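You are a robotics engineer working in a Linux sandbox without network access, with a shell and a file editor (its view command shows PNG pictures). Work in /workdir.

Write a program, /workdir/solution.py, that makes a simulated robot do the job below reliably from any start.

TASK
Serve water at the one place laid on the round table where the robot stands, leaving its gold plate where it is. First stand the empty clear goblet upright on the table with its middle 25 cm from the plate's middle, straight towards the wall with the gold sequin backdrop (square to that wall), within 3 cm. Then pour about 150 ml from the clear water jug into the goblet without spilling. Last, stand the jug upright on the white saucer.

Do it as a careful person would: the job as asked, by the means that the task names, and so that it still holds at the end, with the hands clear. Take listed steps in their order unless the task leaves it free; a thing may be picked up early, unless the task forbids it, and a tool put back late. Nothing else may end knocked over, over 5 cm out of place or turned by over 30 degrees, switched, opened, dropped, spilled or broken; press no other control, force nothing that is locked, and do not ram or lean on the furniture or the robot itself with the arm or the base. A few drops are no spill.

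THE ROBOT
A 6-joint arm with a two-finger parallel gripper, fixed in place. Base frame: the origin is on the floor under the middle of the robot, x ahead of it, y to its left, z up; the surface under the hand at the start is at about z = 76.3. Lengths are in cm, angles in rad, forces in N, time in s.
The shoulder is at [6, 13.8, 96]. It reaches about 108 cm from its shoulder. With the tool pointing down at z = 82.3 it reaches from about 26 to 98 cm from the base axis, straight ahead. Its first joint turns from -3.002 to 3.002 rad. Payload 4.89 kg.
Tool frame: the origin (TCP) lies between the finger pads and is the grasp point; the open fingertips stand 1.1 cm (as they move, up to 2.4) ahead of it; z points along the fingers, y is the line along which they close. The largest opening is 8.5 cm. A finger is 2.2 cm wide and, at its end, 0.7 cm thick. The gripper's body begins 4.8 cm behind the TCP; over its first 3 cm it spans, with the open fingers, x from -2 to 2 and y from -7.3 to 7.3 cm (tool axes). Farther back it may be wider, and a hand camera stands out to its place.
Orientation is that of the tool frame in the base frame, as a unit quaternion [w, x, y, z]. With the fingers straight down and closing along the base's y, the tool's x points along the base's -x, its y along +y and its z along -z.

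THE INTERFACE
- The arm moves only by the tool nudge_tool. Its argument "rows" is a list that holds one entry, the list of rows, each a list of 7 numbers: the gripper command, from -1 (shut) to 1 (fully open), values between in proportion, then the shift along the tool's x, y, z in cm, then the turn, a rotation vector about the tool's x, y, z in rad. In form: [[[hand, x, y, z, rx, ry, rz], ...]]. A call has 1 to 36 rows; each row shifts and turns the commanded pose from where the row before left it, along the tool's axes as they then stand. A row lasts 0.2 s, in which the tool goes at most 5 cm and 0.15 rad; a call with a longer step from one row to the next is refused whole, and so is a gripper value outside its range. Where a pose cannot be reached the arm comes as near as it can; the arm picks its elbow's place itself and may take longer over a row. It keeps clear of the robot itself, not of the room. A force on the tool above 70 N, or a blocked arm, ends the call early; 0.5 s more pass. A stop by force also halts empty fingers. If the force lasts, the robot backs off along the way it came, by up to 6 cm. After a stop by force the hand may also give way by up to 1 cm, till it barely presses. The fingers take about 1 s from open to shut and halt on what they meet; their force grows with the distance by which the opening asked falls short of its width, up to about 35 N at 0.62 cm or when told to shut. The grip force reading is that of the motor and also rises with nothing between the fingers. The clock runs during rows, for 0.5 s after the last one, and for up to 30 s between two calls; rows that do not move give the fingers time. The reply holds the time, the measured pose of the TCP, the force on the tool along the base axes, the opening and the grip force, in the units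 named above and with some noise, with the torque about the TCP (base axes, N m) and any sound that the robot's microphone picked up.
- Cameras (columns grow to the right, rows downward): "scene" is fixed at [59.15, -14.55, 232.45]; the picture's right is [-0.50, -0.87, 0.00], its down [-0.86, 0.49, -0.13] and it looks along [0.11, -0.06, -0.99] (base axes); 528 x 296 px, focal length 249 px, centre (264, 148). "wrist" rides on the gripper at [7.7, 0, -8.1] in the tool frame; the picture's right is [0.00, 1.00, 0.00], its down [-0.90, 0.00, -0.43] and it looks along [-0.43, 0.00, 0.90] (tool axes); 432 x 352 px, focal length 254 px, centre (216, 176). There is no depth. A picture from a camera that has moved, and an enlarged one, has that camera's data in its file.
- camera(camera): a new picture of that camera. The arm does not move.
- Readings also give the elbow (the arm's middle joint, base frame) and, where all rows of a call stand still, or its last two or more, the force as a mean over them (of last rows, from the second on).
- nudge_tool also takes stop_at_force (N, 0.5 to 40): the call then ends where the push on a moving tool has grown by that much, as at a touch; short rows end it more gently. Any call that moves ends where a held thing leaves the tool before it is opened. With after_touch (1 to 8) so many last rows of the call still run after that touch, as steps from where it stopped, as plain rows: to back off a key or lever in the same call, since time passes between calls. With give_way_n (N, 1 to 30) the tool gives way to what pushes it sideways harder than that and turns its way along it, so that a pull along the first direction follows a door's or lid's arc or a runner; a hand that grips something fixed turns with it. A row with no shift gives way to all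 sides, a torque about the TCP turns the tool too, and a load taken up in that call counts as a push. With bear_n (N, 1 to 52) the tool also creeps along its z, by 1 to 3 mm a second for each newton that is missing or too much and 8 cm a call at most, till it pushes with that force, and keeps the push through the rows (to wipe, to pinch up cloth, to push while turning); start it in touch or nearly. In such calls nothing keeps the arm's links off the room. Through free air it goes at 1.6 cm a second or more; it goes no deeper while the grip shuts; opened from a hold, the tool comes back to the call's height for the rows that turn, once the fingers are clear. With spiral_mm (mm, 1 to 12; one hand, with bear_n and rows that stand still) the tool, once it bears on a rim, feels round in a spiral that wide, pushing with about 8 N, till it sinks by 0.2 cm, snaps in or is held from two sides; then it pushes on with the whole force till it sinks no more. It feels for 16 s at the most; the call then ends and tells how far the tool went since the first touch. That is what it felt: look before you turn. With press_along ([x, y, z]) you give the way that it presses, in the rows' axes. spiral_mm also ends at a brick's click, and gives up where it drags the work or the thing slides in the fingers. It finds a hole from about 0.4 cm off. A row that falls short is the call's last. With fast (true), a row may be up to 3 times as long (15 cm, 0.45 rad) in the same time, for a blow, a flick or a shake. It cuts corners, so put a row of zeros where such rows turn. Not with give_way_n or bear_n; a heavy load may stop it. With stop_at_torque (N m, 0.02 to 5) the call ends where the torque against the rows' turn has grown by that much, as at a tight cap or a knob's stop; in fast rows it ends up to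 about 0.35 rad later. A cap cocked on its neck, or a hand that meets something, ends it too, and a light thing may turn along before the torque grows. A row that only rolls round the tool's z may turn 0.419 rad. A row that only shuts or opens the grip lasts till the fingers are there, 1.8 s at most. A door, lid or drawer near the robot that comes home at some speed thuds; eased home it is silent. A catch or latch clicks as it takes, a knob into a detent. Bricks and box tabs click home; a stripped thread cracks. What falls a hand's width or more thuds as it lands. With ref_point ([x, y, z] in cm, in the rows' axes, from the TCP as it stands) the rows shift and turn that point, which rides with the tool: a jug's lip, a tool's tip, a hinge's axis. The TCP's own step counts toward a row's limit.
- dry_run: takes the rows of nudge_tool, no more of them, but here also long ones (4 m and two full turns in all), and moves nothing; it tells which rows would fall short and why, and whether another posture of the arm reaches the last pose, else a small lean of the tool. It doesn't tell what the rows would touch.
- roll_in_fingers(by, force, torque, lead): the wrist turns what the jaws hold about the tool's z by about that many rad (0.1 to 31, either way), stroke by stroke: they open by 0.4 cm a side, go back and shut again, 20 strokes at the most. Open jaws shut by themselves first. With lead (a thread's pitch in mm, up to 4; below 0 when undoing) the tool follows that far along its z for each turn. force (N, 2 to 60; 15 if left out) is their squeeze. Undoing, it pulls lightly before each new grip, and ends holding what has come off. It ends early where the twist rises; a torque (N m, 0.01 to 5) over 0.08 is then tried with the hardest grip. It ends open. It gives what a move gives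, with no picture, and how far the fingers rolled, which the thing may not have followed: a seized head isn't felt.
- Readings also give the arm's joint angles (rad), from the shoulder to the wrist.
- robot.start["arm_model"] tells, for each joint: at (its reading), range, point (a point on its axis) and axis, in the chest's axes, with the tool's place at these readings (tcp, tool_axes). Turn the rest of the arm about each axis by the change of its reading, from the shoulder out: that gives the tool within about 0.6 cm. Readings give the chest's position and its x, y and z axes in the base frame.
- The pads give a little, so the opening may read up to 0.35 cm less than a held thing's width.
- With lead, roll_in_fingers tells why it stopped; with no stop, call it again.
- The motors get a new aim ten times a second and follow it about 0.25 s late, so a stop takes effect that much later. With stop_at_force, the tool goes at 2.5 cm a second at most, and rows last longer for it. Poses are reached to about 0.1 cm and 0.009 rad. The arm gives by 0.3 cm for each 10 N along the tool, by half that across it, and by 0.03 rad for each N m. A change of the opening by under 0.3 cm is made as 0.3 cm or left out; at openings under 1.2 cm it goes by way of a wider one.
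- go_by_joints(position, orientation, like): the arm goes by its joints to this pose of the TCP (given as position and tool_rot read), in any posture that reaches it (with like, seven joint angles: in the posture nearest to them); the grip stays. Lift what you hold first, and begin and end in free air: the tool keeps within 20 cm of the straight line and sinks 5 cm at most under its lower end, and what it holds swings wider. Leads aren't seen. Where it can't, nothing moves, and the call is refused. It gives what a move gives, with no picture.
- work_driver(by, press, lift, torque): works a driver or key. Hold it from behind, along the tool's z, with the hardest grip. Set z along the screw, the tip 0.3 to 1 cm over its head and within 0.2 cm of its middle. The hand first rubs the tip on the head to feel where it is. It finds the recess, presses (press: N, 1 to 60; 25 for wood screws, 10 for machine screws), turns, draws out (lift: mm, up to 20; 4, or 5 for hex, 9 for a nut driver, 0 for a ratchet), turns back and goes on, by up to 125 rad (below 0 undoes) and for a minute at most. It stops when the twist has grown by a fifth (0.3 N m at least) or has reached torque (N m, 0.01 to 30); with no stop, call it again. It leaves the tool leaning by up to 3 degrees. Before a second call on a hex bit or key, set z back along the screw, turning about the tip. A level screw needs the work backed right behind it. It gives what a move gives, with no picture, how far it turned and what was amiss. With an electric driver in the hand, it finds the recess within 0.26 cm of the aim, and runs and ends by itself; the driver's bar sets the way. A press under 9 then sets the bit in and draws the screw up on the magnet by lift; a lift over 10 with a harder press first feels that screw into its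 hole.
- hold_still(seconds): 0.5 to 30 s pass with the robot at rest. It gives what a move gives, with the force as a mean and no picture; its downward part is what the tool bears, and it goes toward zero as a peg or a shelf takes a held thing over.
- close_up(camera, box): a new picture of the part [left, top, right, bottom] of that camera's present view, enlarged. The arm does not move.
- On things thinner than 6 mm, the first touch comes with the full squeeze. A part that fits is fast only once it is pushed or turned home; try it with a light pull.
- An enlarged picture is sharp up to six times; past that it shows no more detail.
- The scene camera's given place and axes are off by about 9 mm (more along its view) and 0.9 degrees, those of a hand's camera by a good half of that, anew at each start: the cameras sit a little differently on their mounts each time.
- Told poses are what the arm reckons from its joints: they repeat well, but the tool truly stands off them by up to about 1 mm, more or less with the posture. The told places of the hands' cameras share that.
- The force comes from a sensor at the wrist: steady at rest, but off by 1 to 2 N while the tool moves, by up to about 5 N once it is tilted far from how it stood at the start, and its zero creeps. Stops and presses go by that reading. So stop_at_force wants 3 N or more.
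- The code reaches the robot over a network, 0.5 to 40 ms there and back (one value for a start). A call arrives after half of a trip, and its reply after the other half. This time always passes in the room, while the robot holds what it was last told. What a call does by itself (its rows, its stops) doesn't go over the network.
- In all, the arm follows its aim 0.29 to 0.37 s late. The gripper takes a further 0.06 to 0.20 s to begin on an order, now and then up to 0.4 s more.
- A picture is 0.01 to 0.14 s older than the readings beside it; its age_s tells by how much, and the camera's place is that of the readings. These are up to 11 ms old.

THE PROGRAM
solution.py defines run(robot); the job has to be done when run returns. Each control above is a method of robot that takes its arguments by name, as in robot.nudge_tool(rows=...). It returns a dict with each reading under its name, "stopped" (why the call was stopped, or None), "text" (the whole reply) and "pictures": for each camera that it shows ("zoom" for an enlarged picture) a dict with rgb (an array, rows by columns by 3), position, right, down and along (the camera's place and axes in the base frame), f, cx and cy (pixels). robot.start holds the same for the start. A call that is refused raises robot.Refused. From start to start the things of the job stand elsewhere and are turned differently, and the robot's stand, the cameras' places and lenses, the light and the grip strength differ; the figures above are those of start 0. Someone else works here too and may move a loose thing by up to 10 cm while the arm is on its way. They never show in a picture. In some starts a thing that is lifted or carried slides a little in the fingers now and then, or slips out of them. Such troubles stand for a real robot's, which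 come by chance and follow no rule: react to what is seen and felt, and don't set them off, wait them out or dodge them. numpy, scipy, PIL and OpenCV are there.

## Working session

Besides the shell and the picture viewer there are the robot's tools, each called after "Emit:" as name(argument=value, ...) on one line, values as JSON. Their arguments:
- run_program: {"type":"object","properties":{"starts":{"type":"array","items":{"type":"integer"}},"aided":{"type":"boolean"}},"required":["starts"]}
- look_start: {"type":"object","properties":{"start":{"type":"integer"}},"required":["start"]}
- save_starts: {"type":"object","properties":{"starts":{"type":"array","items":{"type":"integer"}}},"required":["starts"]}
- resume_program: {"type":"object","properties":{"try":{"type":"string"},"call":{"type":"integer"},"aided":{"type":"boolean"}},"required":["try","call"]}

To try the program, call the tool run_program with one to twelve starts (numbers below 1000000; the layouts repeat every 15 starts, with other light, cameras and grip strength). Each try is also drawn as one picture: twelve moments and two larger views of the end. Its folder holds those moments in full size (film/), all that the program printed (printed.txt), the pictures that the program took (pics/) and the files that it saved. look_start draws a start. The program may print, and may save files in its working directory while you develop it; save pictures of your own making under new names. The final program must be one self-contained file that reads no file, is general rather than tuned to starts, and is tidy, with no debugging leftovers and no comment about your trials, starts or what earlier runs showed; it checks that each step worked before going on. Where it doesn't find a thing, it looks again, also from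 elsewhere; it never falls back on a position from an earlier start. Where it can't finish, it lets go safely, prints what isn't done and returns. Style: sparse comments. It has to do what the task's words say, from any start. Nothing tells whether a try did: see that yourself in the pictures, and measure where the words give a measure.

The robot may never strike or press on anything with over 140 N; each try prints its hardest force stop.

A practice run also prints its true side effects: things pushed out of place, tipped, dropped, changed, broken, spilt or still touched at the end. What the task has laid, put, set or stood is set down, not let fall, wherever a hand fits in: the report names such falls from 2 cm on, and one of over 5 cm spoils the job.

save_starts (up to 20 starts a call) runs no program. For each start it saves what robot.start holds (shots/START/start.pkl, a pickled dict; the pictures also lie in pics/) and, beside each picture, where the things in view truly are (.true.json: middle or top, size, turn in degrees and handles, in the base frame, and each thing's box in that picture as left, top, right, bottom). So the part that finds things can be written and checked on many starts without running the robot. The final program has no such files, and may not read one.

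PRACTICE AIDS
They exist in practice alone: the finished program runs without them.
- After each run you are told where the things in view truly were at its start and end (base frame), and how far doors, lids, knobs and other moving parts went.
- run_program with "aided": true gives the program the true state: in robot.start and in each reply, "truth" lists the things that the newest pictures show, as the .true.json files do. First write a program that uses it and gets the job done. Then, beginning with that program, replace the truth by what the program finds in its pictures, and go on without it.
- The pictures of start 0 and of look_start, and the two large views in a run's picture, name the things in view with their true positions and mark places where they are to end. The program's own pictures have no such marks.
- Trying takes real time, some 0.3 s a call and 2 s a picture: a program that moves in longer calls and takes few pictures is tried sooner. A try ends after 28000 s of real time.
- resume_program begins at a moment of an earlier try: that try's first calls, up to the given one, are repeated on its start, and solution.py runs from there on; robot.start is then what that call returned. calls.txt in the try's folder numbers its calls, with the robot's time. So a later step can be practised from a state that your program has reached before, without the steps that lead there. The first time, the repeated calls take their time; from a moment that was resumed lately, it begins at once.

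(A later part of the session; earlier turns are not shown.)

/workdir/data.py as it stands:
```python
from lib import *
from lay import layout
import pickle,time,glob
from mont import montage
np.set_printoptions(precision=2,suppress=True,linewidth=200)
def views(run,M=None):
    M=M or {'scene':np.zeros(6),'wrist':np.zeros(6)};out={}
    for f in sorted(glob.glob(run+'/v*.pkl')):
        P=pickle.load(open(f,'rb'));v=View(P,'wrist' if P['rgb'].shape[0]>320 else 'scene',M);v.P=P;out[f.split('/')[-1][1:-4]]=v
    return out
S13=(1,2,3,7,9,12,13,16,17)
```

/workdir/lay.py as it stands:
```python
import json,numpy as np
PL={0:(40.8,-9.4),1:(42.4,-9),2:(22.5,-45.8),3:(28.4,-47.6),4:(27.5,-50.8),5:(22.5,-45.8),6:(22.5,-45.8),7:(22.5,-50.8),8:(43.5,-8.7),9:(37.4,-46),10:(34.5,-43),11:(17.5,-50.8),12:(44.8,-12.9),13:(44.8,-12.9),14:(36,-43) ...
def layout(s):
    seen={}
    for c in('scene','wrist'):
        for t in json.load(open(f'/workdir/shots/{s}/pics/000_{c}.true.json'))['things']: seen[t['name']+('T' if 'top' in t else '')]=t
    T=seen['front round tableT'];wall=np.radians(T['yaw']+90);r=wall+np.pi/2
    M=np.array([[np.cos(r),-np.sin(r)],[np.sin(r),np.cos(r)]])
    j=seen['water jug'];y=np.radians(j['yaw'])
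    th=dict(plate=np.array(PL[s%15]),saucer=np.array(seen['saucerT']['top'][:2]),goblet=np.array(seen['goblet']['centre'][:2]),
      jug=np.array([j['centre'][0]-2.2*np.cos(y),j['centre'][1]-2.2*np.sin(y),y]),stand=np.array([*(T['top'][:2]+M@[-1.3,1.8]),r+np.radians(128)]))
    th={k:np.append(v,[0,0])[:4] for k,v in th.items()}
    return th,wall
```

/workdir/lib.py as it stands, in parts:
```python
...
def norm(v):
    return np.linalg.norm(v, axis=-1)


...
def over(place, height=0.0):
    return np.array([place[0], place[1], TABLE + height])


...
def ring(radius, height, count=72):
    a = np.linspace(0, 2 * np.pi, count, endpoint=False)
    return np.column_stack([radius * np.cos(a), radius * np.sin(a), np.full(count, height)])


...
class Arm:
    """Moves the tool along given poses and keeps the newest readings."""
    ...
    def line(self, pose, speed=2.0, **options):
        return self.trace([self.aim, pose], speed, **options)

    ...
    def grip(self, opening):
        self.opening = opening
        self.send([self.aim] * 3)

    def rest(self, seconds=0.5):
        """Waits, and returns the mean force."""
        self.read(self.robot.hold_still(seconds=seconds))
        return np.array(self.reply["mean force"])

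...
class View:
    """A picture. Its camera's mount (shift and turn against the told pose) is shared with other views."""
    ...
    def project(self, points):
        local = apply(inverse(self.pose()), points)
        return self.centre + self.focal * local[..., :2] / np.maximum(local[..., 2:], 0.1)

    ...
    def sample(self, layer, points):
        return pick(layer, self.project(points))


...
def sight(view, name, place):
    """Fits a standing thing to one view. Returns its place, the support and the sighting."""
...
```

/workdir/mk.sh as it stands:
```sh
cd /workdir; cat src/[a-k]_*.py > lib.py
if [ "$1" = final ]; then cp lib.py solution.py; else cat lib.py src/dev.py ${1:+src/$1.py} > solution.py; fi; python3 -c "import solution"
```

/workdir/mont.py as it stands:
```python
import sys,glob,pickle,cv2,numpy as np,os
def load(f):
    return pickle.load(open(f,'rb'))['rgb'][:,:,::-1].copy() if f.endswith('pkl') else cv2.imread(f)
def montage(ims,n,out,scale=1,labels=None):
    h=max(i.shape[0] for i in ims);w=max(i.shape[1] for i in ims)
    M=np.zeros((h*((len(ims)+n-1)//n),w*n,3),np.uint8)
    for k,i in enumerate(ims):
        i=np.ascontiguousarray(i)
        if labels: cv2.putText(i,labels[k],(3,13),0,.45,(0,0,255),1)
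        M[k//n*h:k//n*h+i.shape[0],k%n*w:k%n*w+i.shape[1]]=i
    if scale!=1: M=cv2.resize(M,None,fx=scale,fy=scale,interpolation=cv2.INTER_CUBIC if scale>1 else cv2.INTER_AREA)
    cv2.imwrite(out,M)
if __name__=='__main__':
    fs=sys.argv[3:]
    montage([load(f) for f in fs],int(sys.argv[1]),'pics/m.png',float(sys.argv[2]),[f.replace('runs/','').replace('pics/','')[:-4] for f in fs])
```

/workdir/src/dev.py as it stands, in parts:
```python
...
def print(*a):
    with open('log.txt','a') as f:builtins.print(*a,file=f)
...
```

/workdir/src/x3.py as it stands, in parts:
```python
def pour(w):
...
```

Emit:
run_program(starts=[3,4,7,10,11,12], aided=true)

```text
start 3: the program ran to its end; ended at 268 s after 197 calls; force stops 0; side effects: none; picture: runs/019_start3/film.png
truly, at the start (base frame, cm): goblet middle [48.0, -77.0, 83.7], turned 180.0 degrees; front round table top [45.0, -105.0, 76.3], turned 180.0 degrees; water jug middle [63.9, -58.0, 86.8], turned -171.0 degrees; saucer top [64.0, -40.7, 76.9], turned -88.0 degrees
truly, at the end (base frame, cm): goblet middle [28.5, -72.7, 83.7], turned 179.0 degrees; front round table top [45.0, -105.0, 76.3], turned 180.0 degrees; water jug middle [61.6, -41.3, 88.1], turned -165.0 degrees; charger plate middle [28.4, -47.6, 77.2], turned 180.0 degrees
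truly, parts that move: flat-topped stand chandelier turns from -35 (shut) to 35 (open) degrees: 0 at the start, 0 to 0 on the way, 0 at the end

start 4: the program ran to its end; ended at 253 s after 191 calls; force stops 0; side effects: none; picture: runs/019_start4/film.png
truly, at the start (base frame, cm): goblet middle [48.0, -77.0, 83.7], turned 180.0 degrees; front round table top [45.0, -105.0, 76.3], turned 180.0 degrees; water jug middle [76.1, -56.3, 86.8], turned 3.0 degrees; saucer top [55.8, -39.9, 76.9], turned 71.0 degrees
truly, at the end (base frame, cm): goblet middle [28.2, -76.3, 83.7], turned -173.0 degrees; front round table top [45.0, -105.0, 76.3], turned 180.0 degrees; water jug middle [58.1, -39.7, 88.0], turned 8.0 degrees; fork middle [0.2, -61.4, 77.1], turned -33.0 degrees; charger plate middle [27.5, -50.8, 77.2], turned -180.0 degrees; flat-topped centrepiece stand middle [43.7, -103.2, 133.3], turned -142.0 degrees
truly, parts that move: flat-topped stand chandelier turns from -35 (shut) to 35 (open) degrees: 0 at the start, 0 to 0 on the way, 0 at the end

start 7: the program ran to its end; ended at 95 s after 58 calls; force stops 0; side effects: none; picture: runs/019_start7/film.png
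truly, at the start (base frame, cm): goblet middle [43.0, -77.0, 83.7], turned 180.0 degrees; front round table top [40.0, -105.0, 76.3], turned 180.0 degrees; water jug middle [51.5, -52.7, 86.8], turned -24.0 degrees; saucer top [72.1, -46.0, 76.9], turned 86.0 degrees; fork middle [-4.8, -61.4, 77.1], turned -33.0 degrees
truly, at the end (base frame, cm): goblet middle [22.6, -76.0, 83.7], turned 172.0 degrees; front round table top [40.0, -105.0, 76.3], turned 180.0 degrees; water jug middle [51.5, -52.7, 86.8], turned -25.0 degrees; saucer middle [72.1, -46.0, 77.3], turned 86.0 degrees; fork middle [88.1, -61.8, 77.1], turned -124.0 degrees; charger plate middle [22.5, -50.8, 77.2], turned -180.0 degrees
FAILED

start 10: the program ran to its end; ended at 248 s after 194 calls; force stops 0; side effects: none; picture: runs/019_start10/film.png
truly, at the start (base frame, cm): goblet middle [43.0, -72.0, 83.7], turned 180.0 degrees; front round table top [40.0, -100.0, 76.3], turned 180.0 degrees; water jug middle [60.0, -60.4, 86.8], turned -90.0 degrees; saucer top [63.4, -36.4, 76.9], turned 72.0 degrees; charger plate middle [34.5, -43.0, 77.2], turned -180.0 degrees; saucer middle [63.4, -36.4, 77.3], turned 72.0 degrees
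truly, at the end (base frame, cm): goblet middle [34.8, -67.9, 83.7], turned -179.0 degrees; front round table top [40.0, -100.0, 76.3], turned 180.0 degrees; water jug middle [62.8, -38.6, 88.0], turned -110.0 degrees; charger plate middle [34.5, -43.0, 77.2], turned -180.0 degrees; fork middle [-4.8, -56.4, 77.1], turned -33.0 degrees; saucer middle [63.5, -36.3, 77.3], turned 74.0 degrees; flat-topped centrepiece stand middle [38.7, -98.2, 133.3], turned -142.0 degrees
truly, parts that move: flat-topped stand chandelier turns from -35 (shut) to 35 (open) degrees: 0 at the start, 0 to 0 on the way, 0 at the end

start 11: the program ran to its end; ended at 285 s after 215 calls; force stops 0; side effects: none; picture: runs/019_start11/film.png
truly, at the start (base frame, cm): goblet middle [38.0, -77.0, 83.7], turned 180.0 degrees; front round table top [35.0, -105.0, 76.3], turned 180.0 degrees; water jug middle [60.0, -55.3, 86.8], turned 92.0 degrees; saucer top [44.7, -45.9, 76.9], turned 1.0 degrees
truly, at the end (base frame, cm): goblet middle [17.8, -75.9, 83.7], turned 165.0 degrees; front round table top [35.0, -105.0, 76.3], turned 180.0 degrees; water jug middle [47.1, -45.2, 88.1], turned 14.0 degrees; charger plate middle [17.5, -50.8, 77.2], turned 180.0 degrees; fork middle [-9.8, -61.4, 77.1], turned -33.0 degrees; saucer middle [44.7, -45.9, 77.3], turned 1.0 degrees; flat-topped centrepiece stand middle [33.6, -103.3, 133.3], turned -142.0 degrees
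truly, parts that move: flat-topped stand chandelier turns from -35 (shut) to 35 (open) degrees: 0 at the start, 0 to 0 on the way, 0 at the end

start 12: the program ran to its end; ended at 291 s after 215 calls; force stops 0; side effects: none; picture: runs/019_start12/film.png
truly, at the start (base frame, cm): goblet middle [77.8, -17.0, 83.7], turned -135.0 degrees; front round table top [95.5, -38.9, 76.3], turned -135.0 degrees; water jug middle [80.2, 17.8, 86.8], turned -33.0 degrees; saucer top [55.6, 14.5, 76.9], turned 123.0 degrees; saucer middle [55.6, 14.5, 77.3], turned 123.0 degrees
truly, at the end (base frame, cm): goblet middle [62.7, -30.2, 83.7], turned -134.0 degrees; front round table top [95.5, -38.9, 76.3], turned -135.0 degrees; water jug middle [53.8, 13.8, 88.0], turned -161.0 degrees; fork middle [33.0, -39.7, 77.1], turned 12.0 degrees; charger plate middle [44.8, -12.9, 77.2], turned -135.0 degrees; flat-topped centrepiece stand middle [93.3, -38.6, 133.3], turned -97.0 degrees
```

```bash
cd /workdir; tail -n 8 runs/019_start7/log.txt | cut -c1-220; grep -v "in_place.*True\|swing\|inspect\|survey" runs/019_start4/log.txt | cut -c1-200; grep -c "NOT CONF" runs/019*/log.txt; grep "False" runs/019*/log.txt | cut -c1-100
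cat > p1.py <<'E'
import numpy as np,glob,sys,cv2
fs=sorted(glob.glob(sys.argv[1]+'/pour.npy'));M=np.full((260*len(fs),1400,3),255,np.uint8)
for k,f in enumerate(fs):
    A=np.load(f);t=A[:,1]-A[-1,1];F=A[:,6]-np.median(A[:,6])
    for i in range(len(A)):
        x=int(1390+t[i]*13)
        cv2.circle(M,(x,int(260*k+200-F[i]*80)),2,(0,0,0) if A[i,0] else (0,0,255),-1)
        cv2.circle(M,(x,int(260*k+250-(np.degrees(A[i,2])-55)*8)),1,(255,0,0),-1)
    cv2.putText(M,f+' max %.1f'%np.degrees(A[:,2].max()),(5,260*k+15),0,.5,(0,0,0))
cv2.imwrite('pics/m.png',M)
E
python3 p1.py 'runs/019*'
```

```text
    ~~~~~~~~~^^^^^^^^^^^^^^^^^^^^^^^^^^^^^^^^^^^^^^^^^^^^^^^
  File "solution.py", line 1189, in g
    try:r=f(self,*a,**k)
          ~^^^^^^^^^^^^^
  File "solution.py", line 1076, in take
    raise Trouble(f"the hand met something on its way to the {name}")
<run_path>.Trouble: the hand met something on its way to the jug

[30 t=45] follow 7.88 20.6 [0.3, 0.8, -0.4]
[31 t=46] watch_load goblet w 7.88 F [0.48, 0.95, -0.33] vs planned [0. 0. 0.] [0. 0.] tilt -0.2 roll 0.2 ERR [-0.05  0.16 -0.16] tilt 0 0 yaw 118
[31 t=46] take goblet   -1 7.88
[32 t=50] follow 7.7 20.7 [0.4, 1.1, 2.0]
[33 t=50] watch_load goblet w 7.7 F [0.59, 1.25, 2.29] vs planned [0. 0. 0.] [0. 0.] tilt -0.1 roll 0.1 ERR [-0.41  0.75  2.32] tilt 0 0 yaw 113
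   stop@ 34 stopped in row 4: the force on the tool changed by as much as was asked; the commanded pose now lies on the row's line, as far along as the tool got [0.8, 0.6, 2.5] 7.7
[36 t=56] let_go
[60 t=96] follow 1.52 20.6 [0.6, 0.4, -12.8]
[63 t=97] watch_load jug w 1.52 F [0.34, 0.39, -12.67] vs planned [ 0.17  0.77 -0.61] [-1.7  1.6] tilt 41.4 roll 1.8 ERR [-0.2  -0.01 -0.02] tilt 41 41 yaw 3
[63 t=97] take jug (-1, 3) 0.7999999999999999 1 1.52
[64 t=102] follow 1.52 20.8 [0.6, 0.8, -13.2]
   load not seen
[67 t=104] watch_load jug w 1.52 F [0.78, 0.87, -12.94] vs planned [ 0.1   0.77 -0.62] [-1.6  1.7] tilt 45.6 roll -0.3 ERR [-0.2  -0.13 -0.03] tilt 46 46 yaw 1
[69 t=104] in_place goblet False [ 0.01 -0.14  0.  ]
   load not seen
[73 t=107] watch_load jug w 1.48 F [0.88, 0.0, -12.74] vs planned [ 0.21  0.8  -0.56] [-1.1  1.7] tilt 57.0 roll 0.0 ERR [-0.08 -0.13 -0.18] tilt 57 56 yaw 2
flow at 72.33592163526649
   load not seen
[168 t=205] watch_load jug w 1.48 F [0.87, 0.62, -11.3] vs planned [ 0.1   0.78 -0.61] [-1.6  1.7] tilt 46.3 roll -0.1 ERR [-0.08 -0.08 -0.11] tilt 46 45 yaw 1
[171 t=211] follow 1.63 19.7 [0.9, 0.1, -12.3]
[174 t=212] watch_load jug w 1.63 F [0.88, -0.08, -12.15] vs planned [ 0.37  1.28 -0.97] [-2.7  2.1] tilt 40.6 roll 1.8 ERR [-0.01 -0.01  0.16] tilt 41 39 yaw 3
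[176 t=222] follow 1.78 19.2 [2.6, 0.7, -4.3]
   stop@ 178 stopped in row 5: the force on the tool changed by as much as was asked; the commanded pose now lies on the row's line, as far along as the tool got [-0.3, 0.6, -6.2] 1.78
[180 t=228] let_go
runs/019_start10/log.txt:0
runs/019_start11/log.txt:0
runs/019_start12/log.txt:0
runs/019_start3/log.txt:0
runs/019_start4/log.txt:0
runs/019_start7/log.txt:0
runs/019_start11/log.txt:[69 t=108] in_place goblet False [-0.01  0.05  0.  ]
runs/019_start4/log.txt:[69 t=104] in_place goblet False [ 0.01 -0.14  0.  ]
```

View /workdir/pics/m.png

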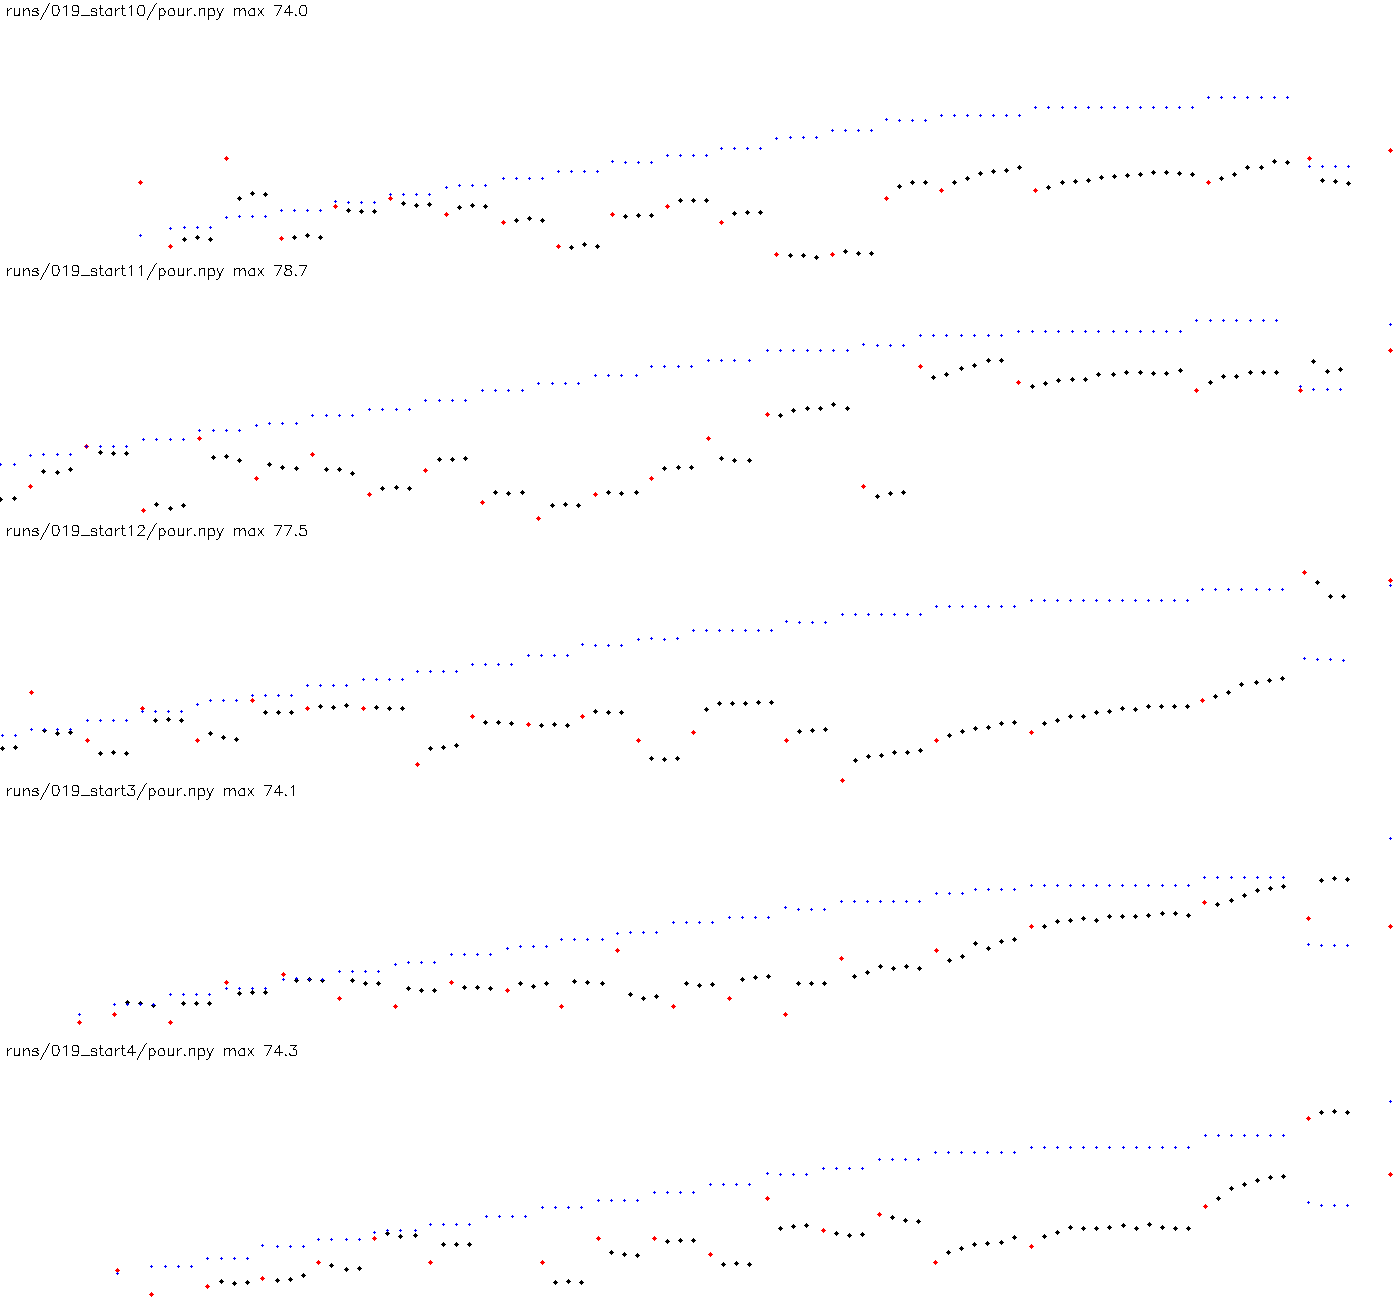

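```bash
cd /workdir && python3 mont.py 4 1 runs/019_start{3,4,10,11,12}/v*level.pkl $(ls runs/019_start7/v*wrist*.pkl | tail -2); grep -B6 -A1 "stop@ 5" runs/019_start7/log.txt | cut -c1-250
```

```text
[40 t=65] inspect goblet [ 22.49 -76.03   0.     0.  ] err [-0.11 -0.03  0.  ]
[44 t=71] inspect saucer [ 72.09 -46.07   0.     0.  ] err [-0.01 -0.07  0.  ]
[48 t=75] inspect jug [ 49.2  -51.79  -0.44   0.  ] err [-0.29  0.02 -1.21]
[50 t=82] swing [-0.77  0.45  1.47  0.86  0.27  0.74] [-0.  0.  0. -0. -0. -0.] [-0.01  0.03 -0.04]
[54 t=88] in_place jug True [-0.29  0.02 -1.21]
[57 t=92] in_place jug True [-0.29  0.02 -1.21]
   stop@ 58 stopped in row 13: the force on the tool changed by as much as was asked; the commanded pose now lies on the row's line, as far along as the tool got [-0.3, 0.6, 1.1] 3.57
137, in serve
```

View /workdir/pics/m.png

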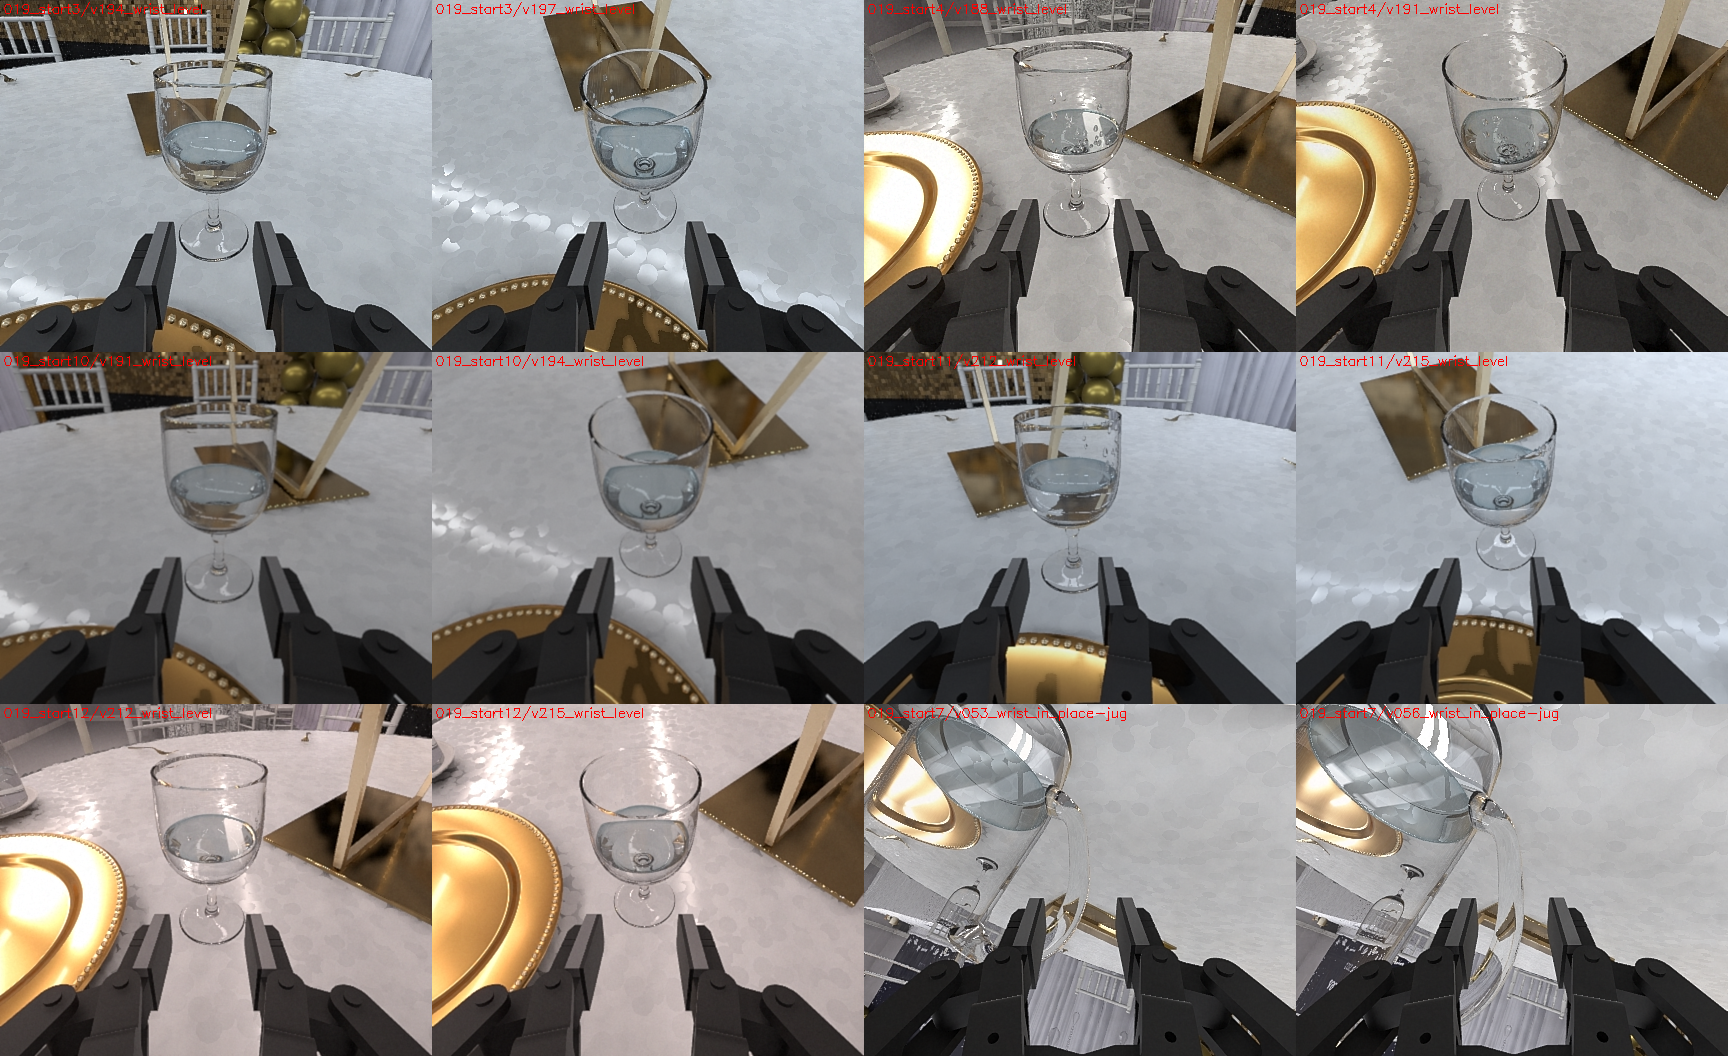

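```bash
cd /workdir && cat > src/x6.py <<'E'
def run(robot):
    a=Arm(robot);a.opening=3.6;P0=a.aim;R=P0[1]
    f0=a.rest()
    def at(y,z):
        a.line((P0[0]+R@[0,y,z],R),.3);f=R.T@(a.rest()-f0);return f
    for z in np.arange(2,4.3,.3):
        f=at(0,z);builtins.print('z %.1f'%z,f,R.T@a.reply['ft_torque'])
        if norm(f)>3:break
    robot.camera(camera='wrist')
    at(0,1);a.grip(2.8)
    for y in (0,-.2,-.4,-.6,-.8,0,.2,.4,.6,.8,1):
        f=at(y,4);builtins.print('y %.1f'%y,f,R.T@a.reply['ft_torque'])
        if y==0:robot.camera(camera='wrist')
E
sh mk.sh x6
```

```text
(no output)
```

Emit:
resume_program(try="019_start7", call=57, aided=true)

```text
start 7: the program ran to its end; ended at 148 s after 45 calls; force stops 0; side effects: jug is still touched; picture: runs/020_start7/film.png
truly, at the start (base frame, cm): goblet middle [43.0, -77.0, 83.7], turned 180.0 degrees; front round table top [40.0, -105.0, 76.3], turned 180.0 degrees; water jug middle [51.5, -52.7, 86.8], turned -24.0 degrees; saucer top [72.1, -46.0, 76.9], turned 86.0 degrees; fork middle [-4.8, -61.4, 77.1], turned -33.0 degrees
truly, at the end (base frame, cm): goblet middle [22.6, -76.0, 83.7], turned 172.0 degrees; front round table top [40.0, -105.0, 76.3], turned 180.0 degrees; water jug middle [51.8, -52.9, 86.8], turned -29.0 degrees; saucer middle [72.1, -46.0, 77.3], turned 86.0 degrees; fork middle [88.1, -61.8, 77.1], turned -124.0 degrees; charger plate middle [22.5, -50.8, 77.2], turned -180.0 degrees
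z 2.0 [0.4  0.02 0.36] [-0.08  0.01 -0.05]
z 2.3 [ 0.32 -0.06 -0.09] [-0.1   0.04 -0.05]
z 2.6 [0.29 0.13 0.12] [-0.07  0.05 -0.05]
z 2.9 [ 0.3  -0.18 -0.05] [-0.14  0.01 -0.05]
z 3.2 [-0.07  0.47 -0.19] [-0.07  0.09 -0.04]
z 3.5 [ 0.43  0.23 -0.28] [-0.06  0.04 -0.05]
z 3.8 [ 0.34 -0.06 -0.35] [-0.14  0.02 -0.05]
z 4.1 [ 1.08 -0.77 -0.51] [-0.18 -0.01 -0.03]
y 0.0 [ 0.62  0.09 -0.49] [-0.07  0.07 -0.03]
y -0.2 [-0.09 -0.03 -0.01] [-0.07  0.09 -0.03]
y -0.4 [0.14 0.04 0.1 ] [-0.05  0.06 -0.04]
y -0.6 [0.1  0.2  0.29] [-0.11  0.07 -0.04]
y -0.8 [0.63 1.19 0.35] [-0.07  0.03 -0.04]
y 0.0 [ 0.65 -0.31  0.35] [-0.13 -0.   -0.02]
y 0.2 [ 0.67 -0.76  0.14] [-0.16  0.02 -0.02]
y 0.4 [ 0.66 -1.4   0.16] [-0.19  0.07  0.01]
y 0.6 [ 0.56 -2.99 -0.24] [-0.32  0.09  0.01]
y 0.8 [-0.13 -3.52 -0.59] [-0.22  0.05 -0.01]
y 1.0 [-0.04 -4.93 -0.34] [-0.09  0.04 -0.06]
```

```bash
cd /workdir && cat > l1.py <<'E'
from data import *
import sys
ims=[]
BOWL=np.array([[6.5,0],[6.7,1.3],[7,2.1],[7.5,2.85],[8,3.3],[8.5,3.55],[9.5,3.75],[11,3.8],[14.8,3.55]])
def level(v,place):
    blue=np.clip(-v.warmth,0,.08);zs=np.arange(7,14.5,.05);sc=[]
    for z in zs:
        r=np.interp(z,*BOWL.T)
        s=v.sample(blue,np.array([over(place)+ring(r*k,z) for k in(.7,.8,.9,1.1,1.2,1.3)]))
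        sc.append(np.nanmean(s[:3])-np.nanmean(s[3:]))
    return zs[np.argmax(sc)],max(sc)
for f in sorted(glob.glob(sys.argv[1]+'/v*level.pkl')):
    P=pickle.load(open(f,'rb'));v=View(P,'wrist',P['mounts']);p,sup,_=sight(v,'goblet',P['things']['goblet'])
    z,s=level(v,p);print(f,p-P['things']['goblet'],round(sup,2),round(z,2),round(s,3))
    im=cv2.resize(P['rgb'][:,:,::-1],None,fx=3,fy=3,interpolation=cv2.INTER_CUBIC)
    b=cv2.resize(np.uint8(np.clip(128-v.warmth*1200,0,255)),None,fx=3,fy=3)[...,None].repeat(3,2)
    c=(v.project(over(p,10.5))*3).astype(int)
    for q in np.vstack([v.project(over(p)+ring(np.interp(z,*BOWL.T),z,40)),v.project(over(p)+ring(3.63,14.75,30))]):cv2.circle(im,tuple(np.int32(q*3+1)),1,(0,0,255),-1)
    ims+=[cv2.getRectSubPix(x,(400,420),tuple(map(float,c))) for x in(im,b)]
montage(ims[:12],4,'pics/m.png')
E
python3 l1.py 'runs/019*'
```

```text
runs/019_start10/v191_wrist_level.pkl [-0.32  0.85  0.    0.  ] 0.57 10.2 0.019
runs/019_start10/v194_wrist_level.pkl [-0.02  0.04  0.    0.  ] 0.57 9.95 0.026
runs/019_start11/v212_wrist_level.pkl [-0.11  0.81  0.    0.  ] 0.63 10.75 0.022
runs/019_start11/v215_wrist_level.pkl [-0.03  0.15  0.    0.  ] 0.57 10.65 0.026
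runs/019_start12/v212_wrist_level.pkl [-0.22 -0.3   0.    0.  ] 0.68 10.0 0.014
runs/019_start12/v215_wrist_level.pkl [ 0.08 -0.01  0.    0.  ] 0.73 9.85 0.018
runs/019_start3/v194_wrist_level.pkl [-0.12  0.36  0.    0.  ] 0.72 10.05 0.029
runs/019_start3/v197_wrist_level.pkl [-0.06  0.2   0.    0.  ] 0.58 10.2 0.028
runs/019_start4/v188_wrist_level.pkl [-0.57  0.07  0.    0.  ] 0.72 9.65 0.016
runs/019_start4/v191_wrist_level.pkl [-0.13  0.06  0.    0.  ] 0.79 7.0 0.012
```

View /workdir/pics/m.png

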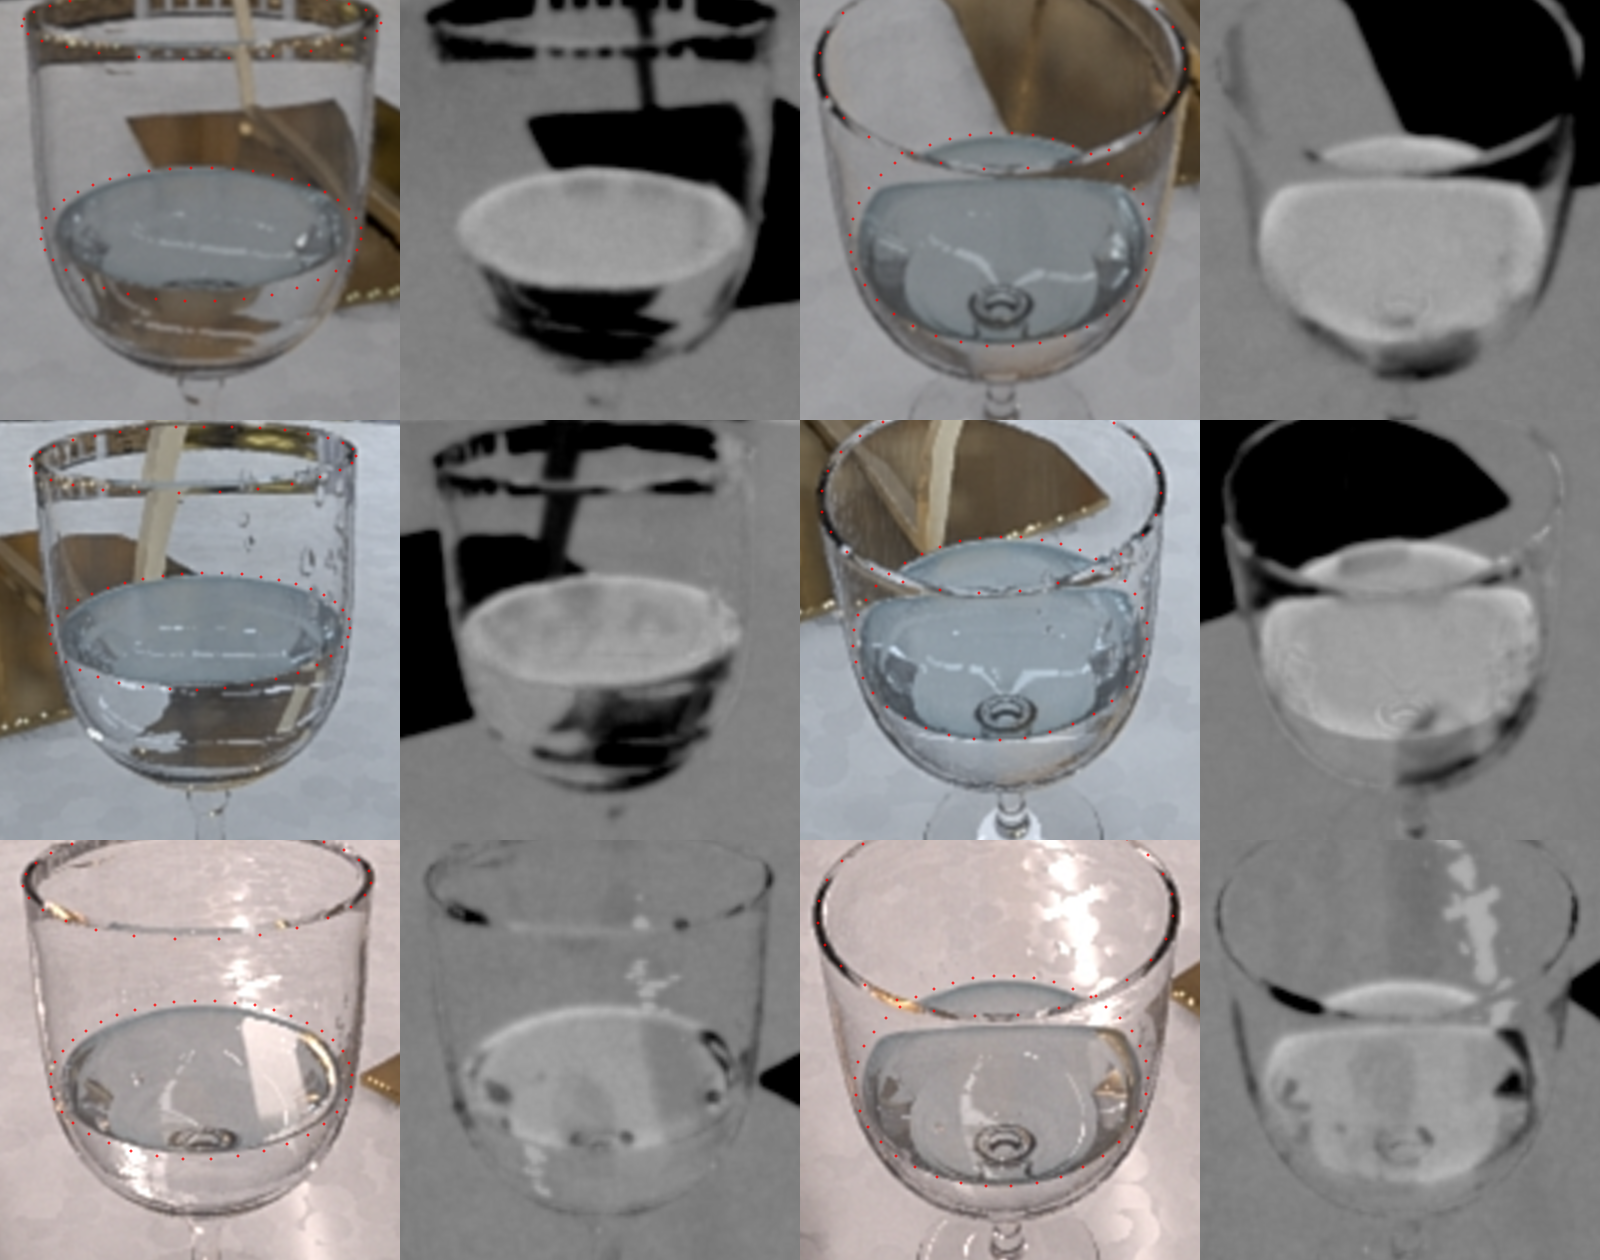

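```bash
cd /workdir && cat > p2.py <<'E'
import numpy as np,glob,sys
from scipy.optimize import least_squares,minimize
np.set_printoptions(precision=3,suppress=True,linewidth=200)
fs=[f for g in sys.argv[1:] for f in sorted(glob.glob(g+'/pour.npy'))];D=[np.load(f) for f in fs]
def sim(A,onset,s,k,n,lag=.7):
    # tilt reached lag s before the end of a move call
    T=[A[0,1]];TH=[A[0,2]]
    for i in range(1,len(A)):
        if A[i,0]==0:T+=[A[i-1,1]+.35,A[i,1]-.15];TH+=[A[i-1,2],A[i,2]]
        T.append(A[i,1]);TH.append(A[i,2])
    t=np.arange(T[0],T[-1],.05);th=np.degrees(np.interp(t,T,TH));P=np.zeros(len(t));p=0
    for i in np.nonzero(th>onset)[0]:
        e=s*(th[i]-onset)-p
        if e>0:p+=.05*k*(e/50)**n
        P[i]=p
    P=np.maximum.accumulate(P)
    return np.interp(A[:,1]-.4,t,P)
def chol(A,sn=2.,so=30,sc=1.2):
    g=np.cumsum(A[:,0]==0);m=A[:,0]==1;g=g[m];t=A[m,1]-A[0,1];th=A[m,2]-1
    C=sn**2*np.eye(m.sum())+so**2*(g[:,None]==g)+sc**2*np.minimum(t[:,None],t)+1e6+100**2*np.outer(th,th)
    return np.linalg.inv(np.linalg.cholesky(C)),m
W=[chol(A) for A in D]
def res(x,W=W):
    return np.concatenate([L@((A[:,6]-A[0,6])*102-sim(A,o,*x[:3]))[m] for A,(L,m),o in zip(D,W,x[3:])])
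x0=np.r_[33,10,1.5,[np.degrees(A[:,2].max())-4.2 for A in D]]
r=least_squares(res,x0,diff_step=1e-4);sd=np.sqrt(np.diag(np.linalg.inv(r.jac.T@r.jac)))
print(r.x,sd,np.mean(r.fun**2))
for f,A,o in zip(fs,D,r.x[3:]):print(f,round(o,1),sim(A,o,*r.x[:3])[-1].round(),A[:30,6].mean().round(1))
def nll(p):
    W=[chol(A,*np.exp(p)) for A in D];return .5*np.sum(res(r.x,W)**2)-sum(np.log(np.diag(L)).sum() for L,m in W)
print(np.exp(minimize(nll,np.log([2,30,1.2]),method='Nelder-Mead',options=dict(xatol=.02,fatol=.05)).x))
E
python3 p2.py 'runs/019*'; python3 -c "
import numpy as np
np.set_printoptions(precision=2,suppress=True,linewidth=200)
A=np.load('runs/019_start4/pour.npy');A[:,2:4]=np.degrees(A[:,2:4]);print(A[-36:])"
```

```text
[29.934 14.84   0.99  70.485 74.259 73.818 70.294 71.304] [1.745 3.151 0.239 0.307 0.223 0.228 0.239 0.296] 0.8643603484827155
runs/019_start10/pour.npy 70.5 101.0 -16.0
runs/019_start11/pour.npy 74.3 128.0 -13.1
runs/019_start12/pour.npy 73.8 106.0 -12.3
runs/019_start3/pour.npy 70.3 109.0 -13.2
runs/019_start4/pour.npy 71.3 84.0 -12.5
[ 1.755 29.4    1.239]
[[  0.   164.8   71.31  71.33   0.9    0.8  -11.8    0.1    0.2   -0.17   1.48]
 [  1.   165.8   71.31  71.33   0.83   0.85 -11.84   0.09   0.19  -0.18   1.48]
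 [  1.   166.8   71.31  71.33   0.85   0.85 -11.88   0.1    0.22  -0.19   1.48]
 [  1.   167.8   71.31  71.33   0.84   0.83 -11.89   0.11   0.2   -0.15   1.48]
 [  0.   169.1   72.24  72.34   1.     0.8  -12.4    0.06   0.18  -0.18   1.48]
 [  1.   170.1   72.24  72.34   1.07   0.8  -12.28   0.07   0.18  -0.16   1.48]
 [  1.   171.1   72.24  72.34   1.05   0.79 -12.22   0.09   0.2   -0.16   1.48]
 [  1.   172.1   72.24  72.34   1.08   0.78 -12.18   0.08   0.2   -0.19   1.48]
 [  1.   173.1   72.24  72.34   1.09   0.79 -12.16   0.04   0.19  -0.22   1.48]
 [  1.   174.2   72.24  72.34   1.1    0.75 -12.15   0.04   0.16  -0.17   1.48]
 [  1.   175.2   72.24  72.34   1.09   0.77 -12.09   0.04   0.18  -0.2    1.48]
 [  0.   176.5   72.77  73.02   1.     1.3  -12.2    0.02   0.18  -0.23   1.48]
 [  1.   177.5   72.77  73.02   1.15   1.2  -12.08   0.02   0.2   -0.23   1.48]
 [  1.   178.5   72.77  73.02   1.18   1.22 -12.02   0.03   0.2   -0.24   1.48]
 [  1.   179.5   72.77  73.02   1.17   1.21 -11.96   0.02   0.2   -0.23   1.48]
 [  1.   180.5   72.77  73.02   1.18   1.2  -11.97   0.05   0.22  -0.23   1.48]
 [  1.   181.5   72.77  73.02   1.15   1.22 -11.97   0.03   0.22  -0.23   1.48]
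 [  1.   182.5   72.77  73.02   1.14   1.21 -11.96   0.03   0.19  -0.21   1.48]
 [  1.   183.6   72.77  73.02   1.17   1.17 -11.94   0.04   0.2   -0.22   1.48]
 [  1.   184.6   72.77  73.02   1.13   1.19 -11.98   0.04   0.21  -0.22   1.48]
 [  1.   185.6   72.77  73.02   1.14   1.19 -11.93   0.05   0.23  -0.23   1.48]
 [  1.   186.6   72.77  73.02   1.16   1.19 -11.96   0.02   0.21  -0.26   1.48]
 [  1.   187.6   72.77  73.02   1.15   1.19 -11.97   0.03   0.2   -0.23   1.48]
 [  1.   188.6   72.77  73.02   1.13   1.21 -11.98   0.03   0.21  -0.25   1.48]
 [  0.   189.9   74.28  74.34   1.2    0.9  -11.7    0.04   0.26  -0.22   1.48]
 [  1.   190.9   74.28  74.34   1.13   0.99 -11.6    0.04   0.24  -0.23   1.48]
 [  1.   191.9   74.28  74.34   1.15   0.95 -11.48   0.05   0.27  -0.23   1.48]
 [  1.   192.9   74.28  74.34   1.13   0.94 -11.42   0.08   0.27  -0.2    1.48]
 [  1.   193.9   74.28  74.34   1.16   0.94 -11.38   0.06   0.27  -0.23   1.48]
 [  1.   194.9   74.28  74.34   1.11   0.91 -11.34   0.06   0.25  -0.19   1.48]
 [  1.   195.9   74.28  74.34   1.16   0.93 -11.32   0.07   0.26  -0.19   1.48]
 [  0.   197.8   65.9   65.46   0.3    0.1  -10.6    0.21   0.12  -0.04   1.48]
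 [  1.   198.8   65.56  65.46   0.7    0.57 -10.53   0.2    0.17  -0.13   1.48]
 [  1.   199.8   65.56  65.46   0.73   0.6  -10.51   0.19   0.18  -0.14   1.48]
 [  1.   200.8   65.56  65.46   0.74   0.63 -10.53   0.17   0.14  -0.12   1.48]
 [  0.   204.1   46.23  45.84   0.7    0.6  -11.3    0.18  -0.33  -0.11   1.48]]
```

```bash
cd /workdir && python3 mont.py 3 1 $(for s in 4 11 3 10 12; do ls runs/019_start$s/v*scene_in_place-goblet.pkl | tail -1; ls runs/019_start$s/v*scene_watch_load-jug.pkl | sed -n 3p; ls runs/019_start$s/v*scene_.pkl | tail -1; done)
```

```text
(no output)
```

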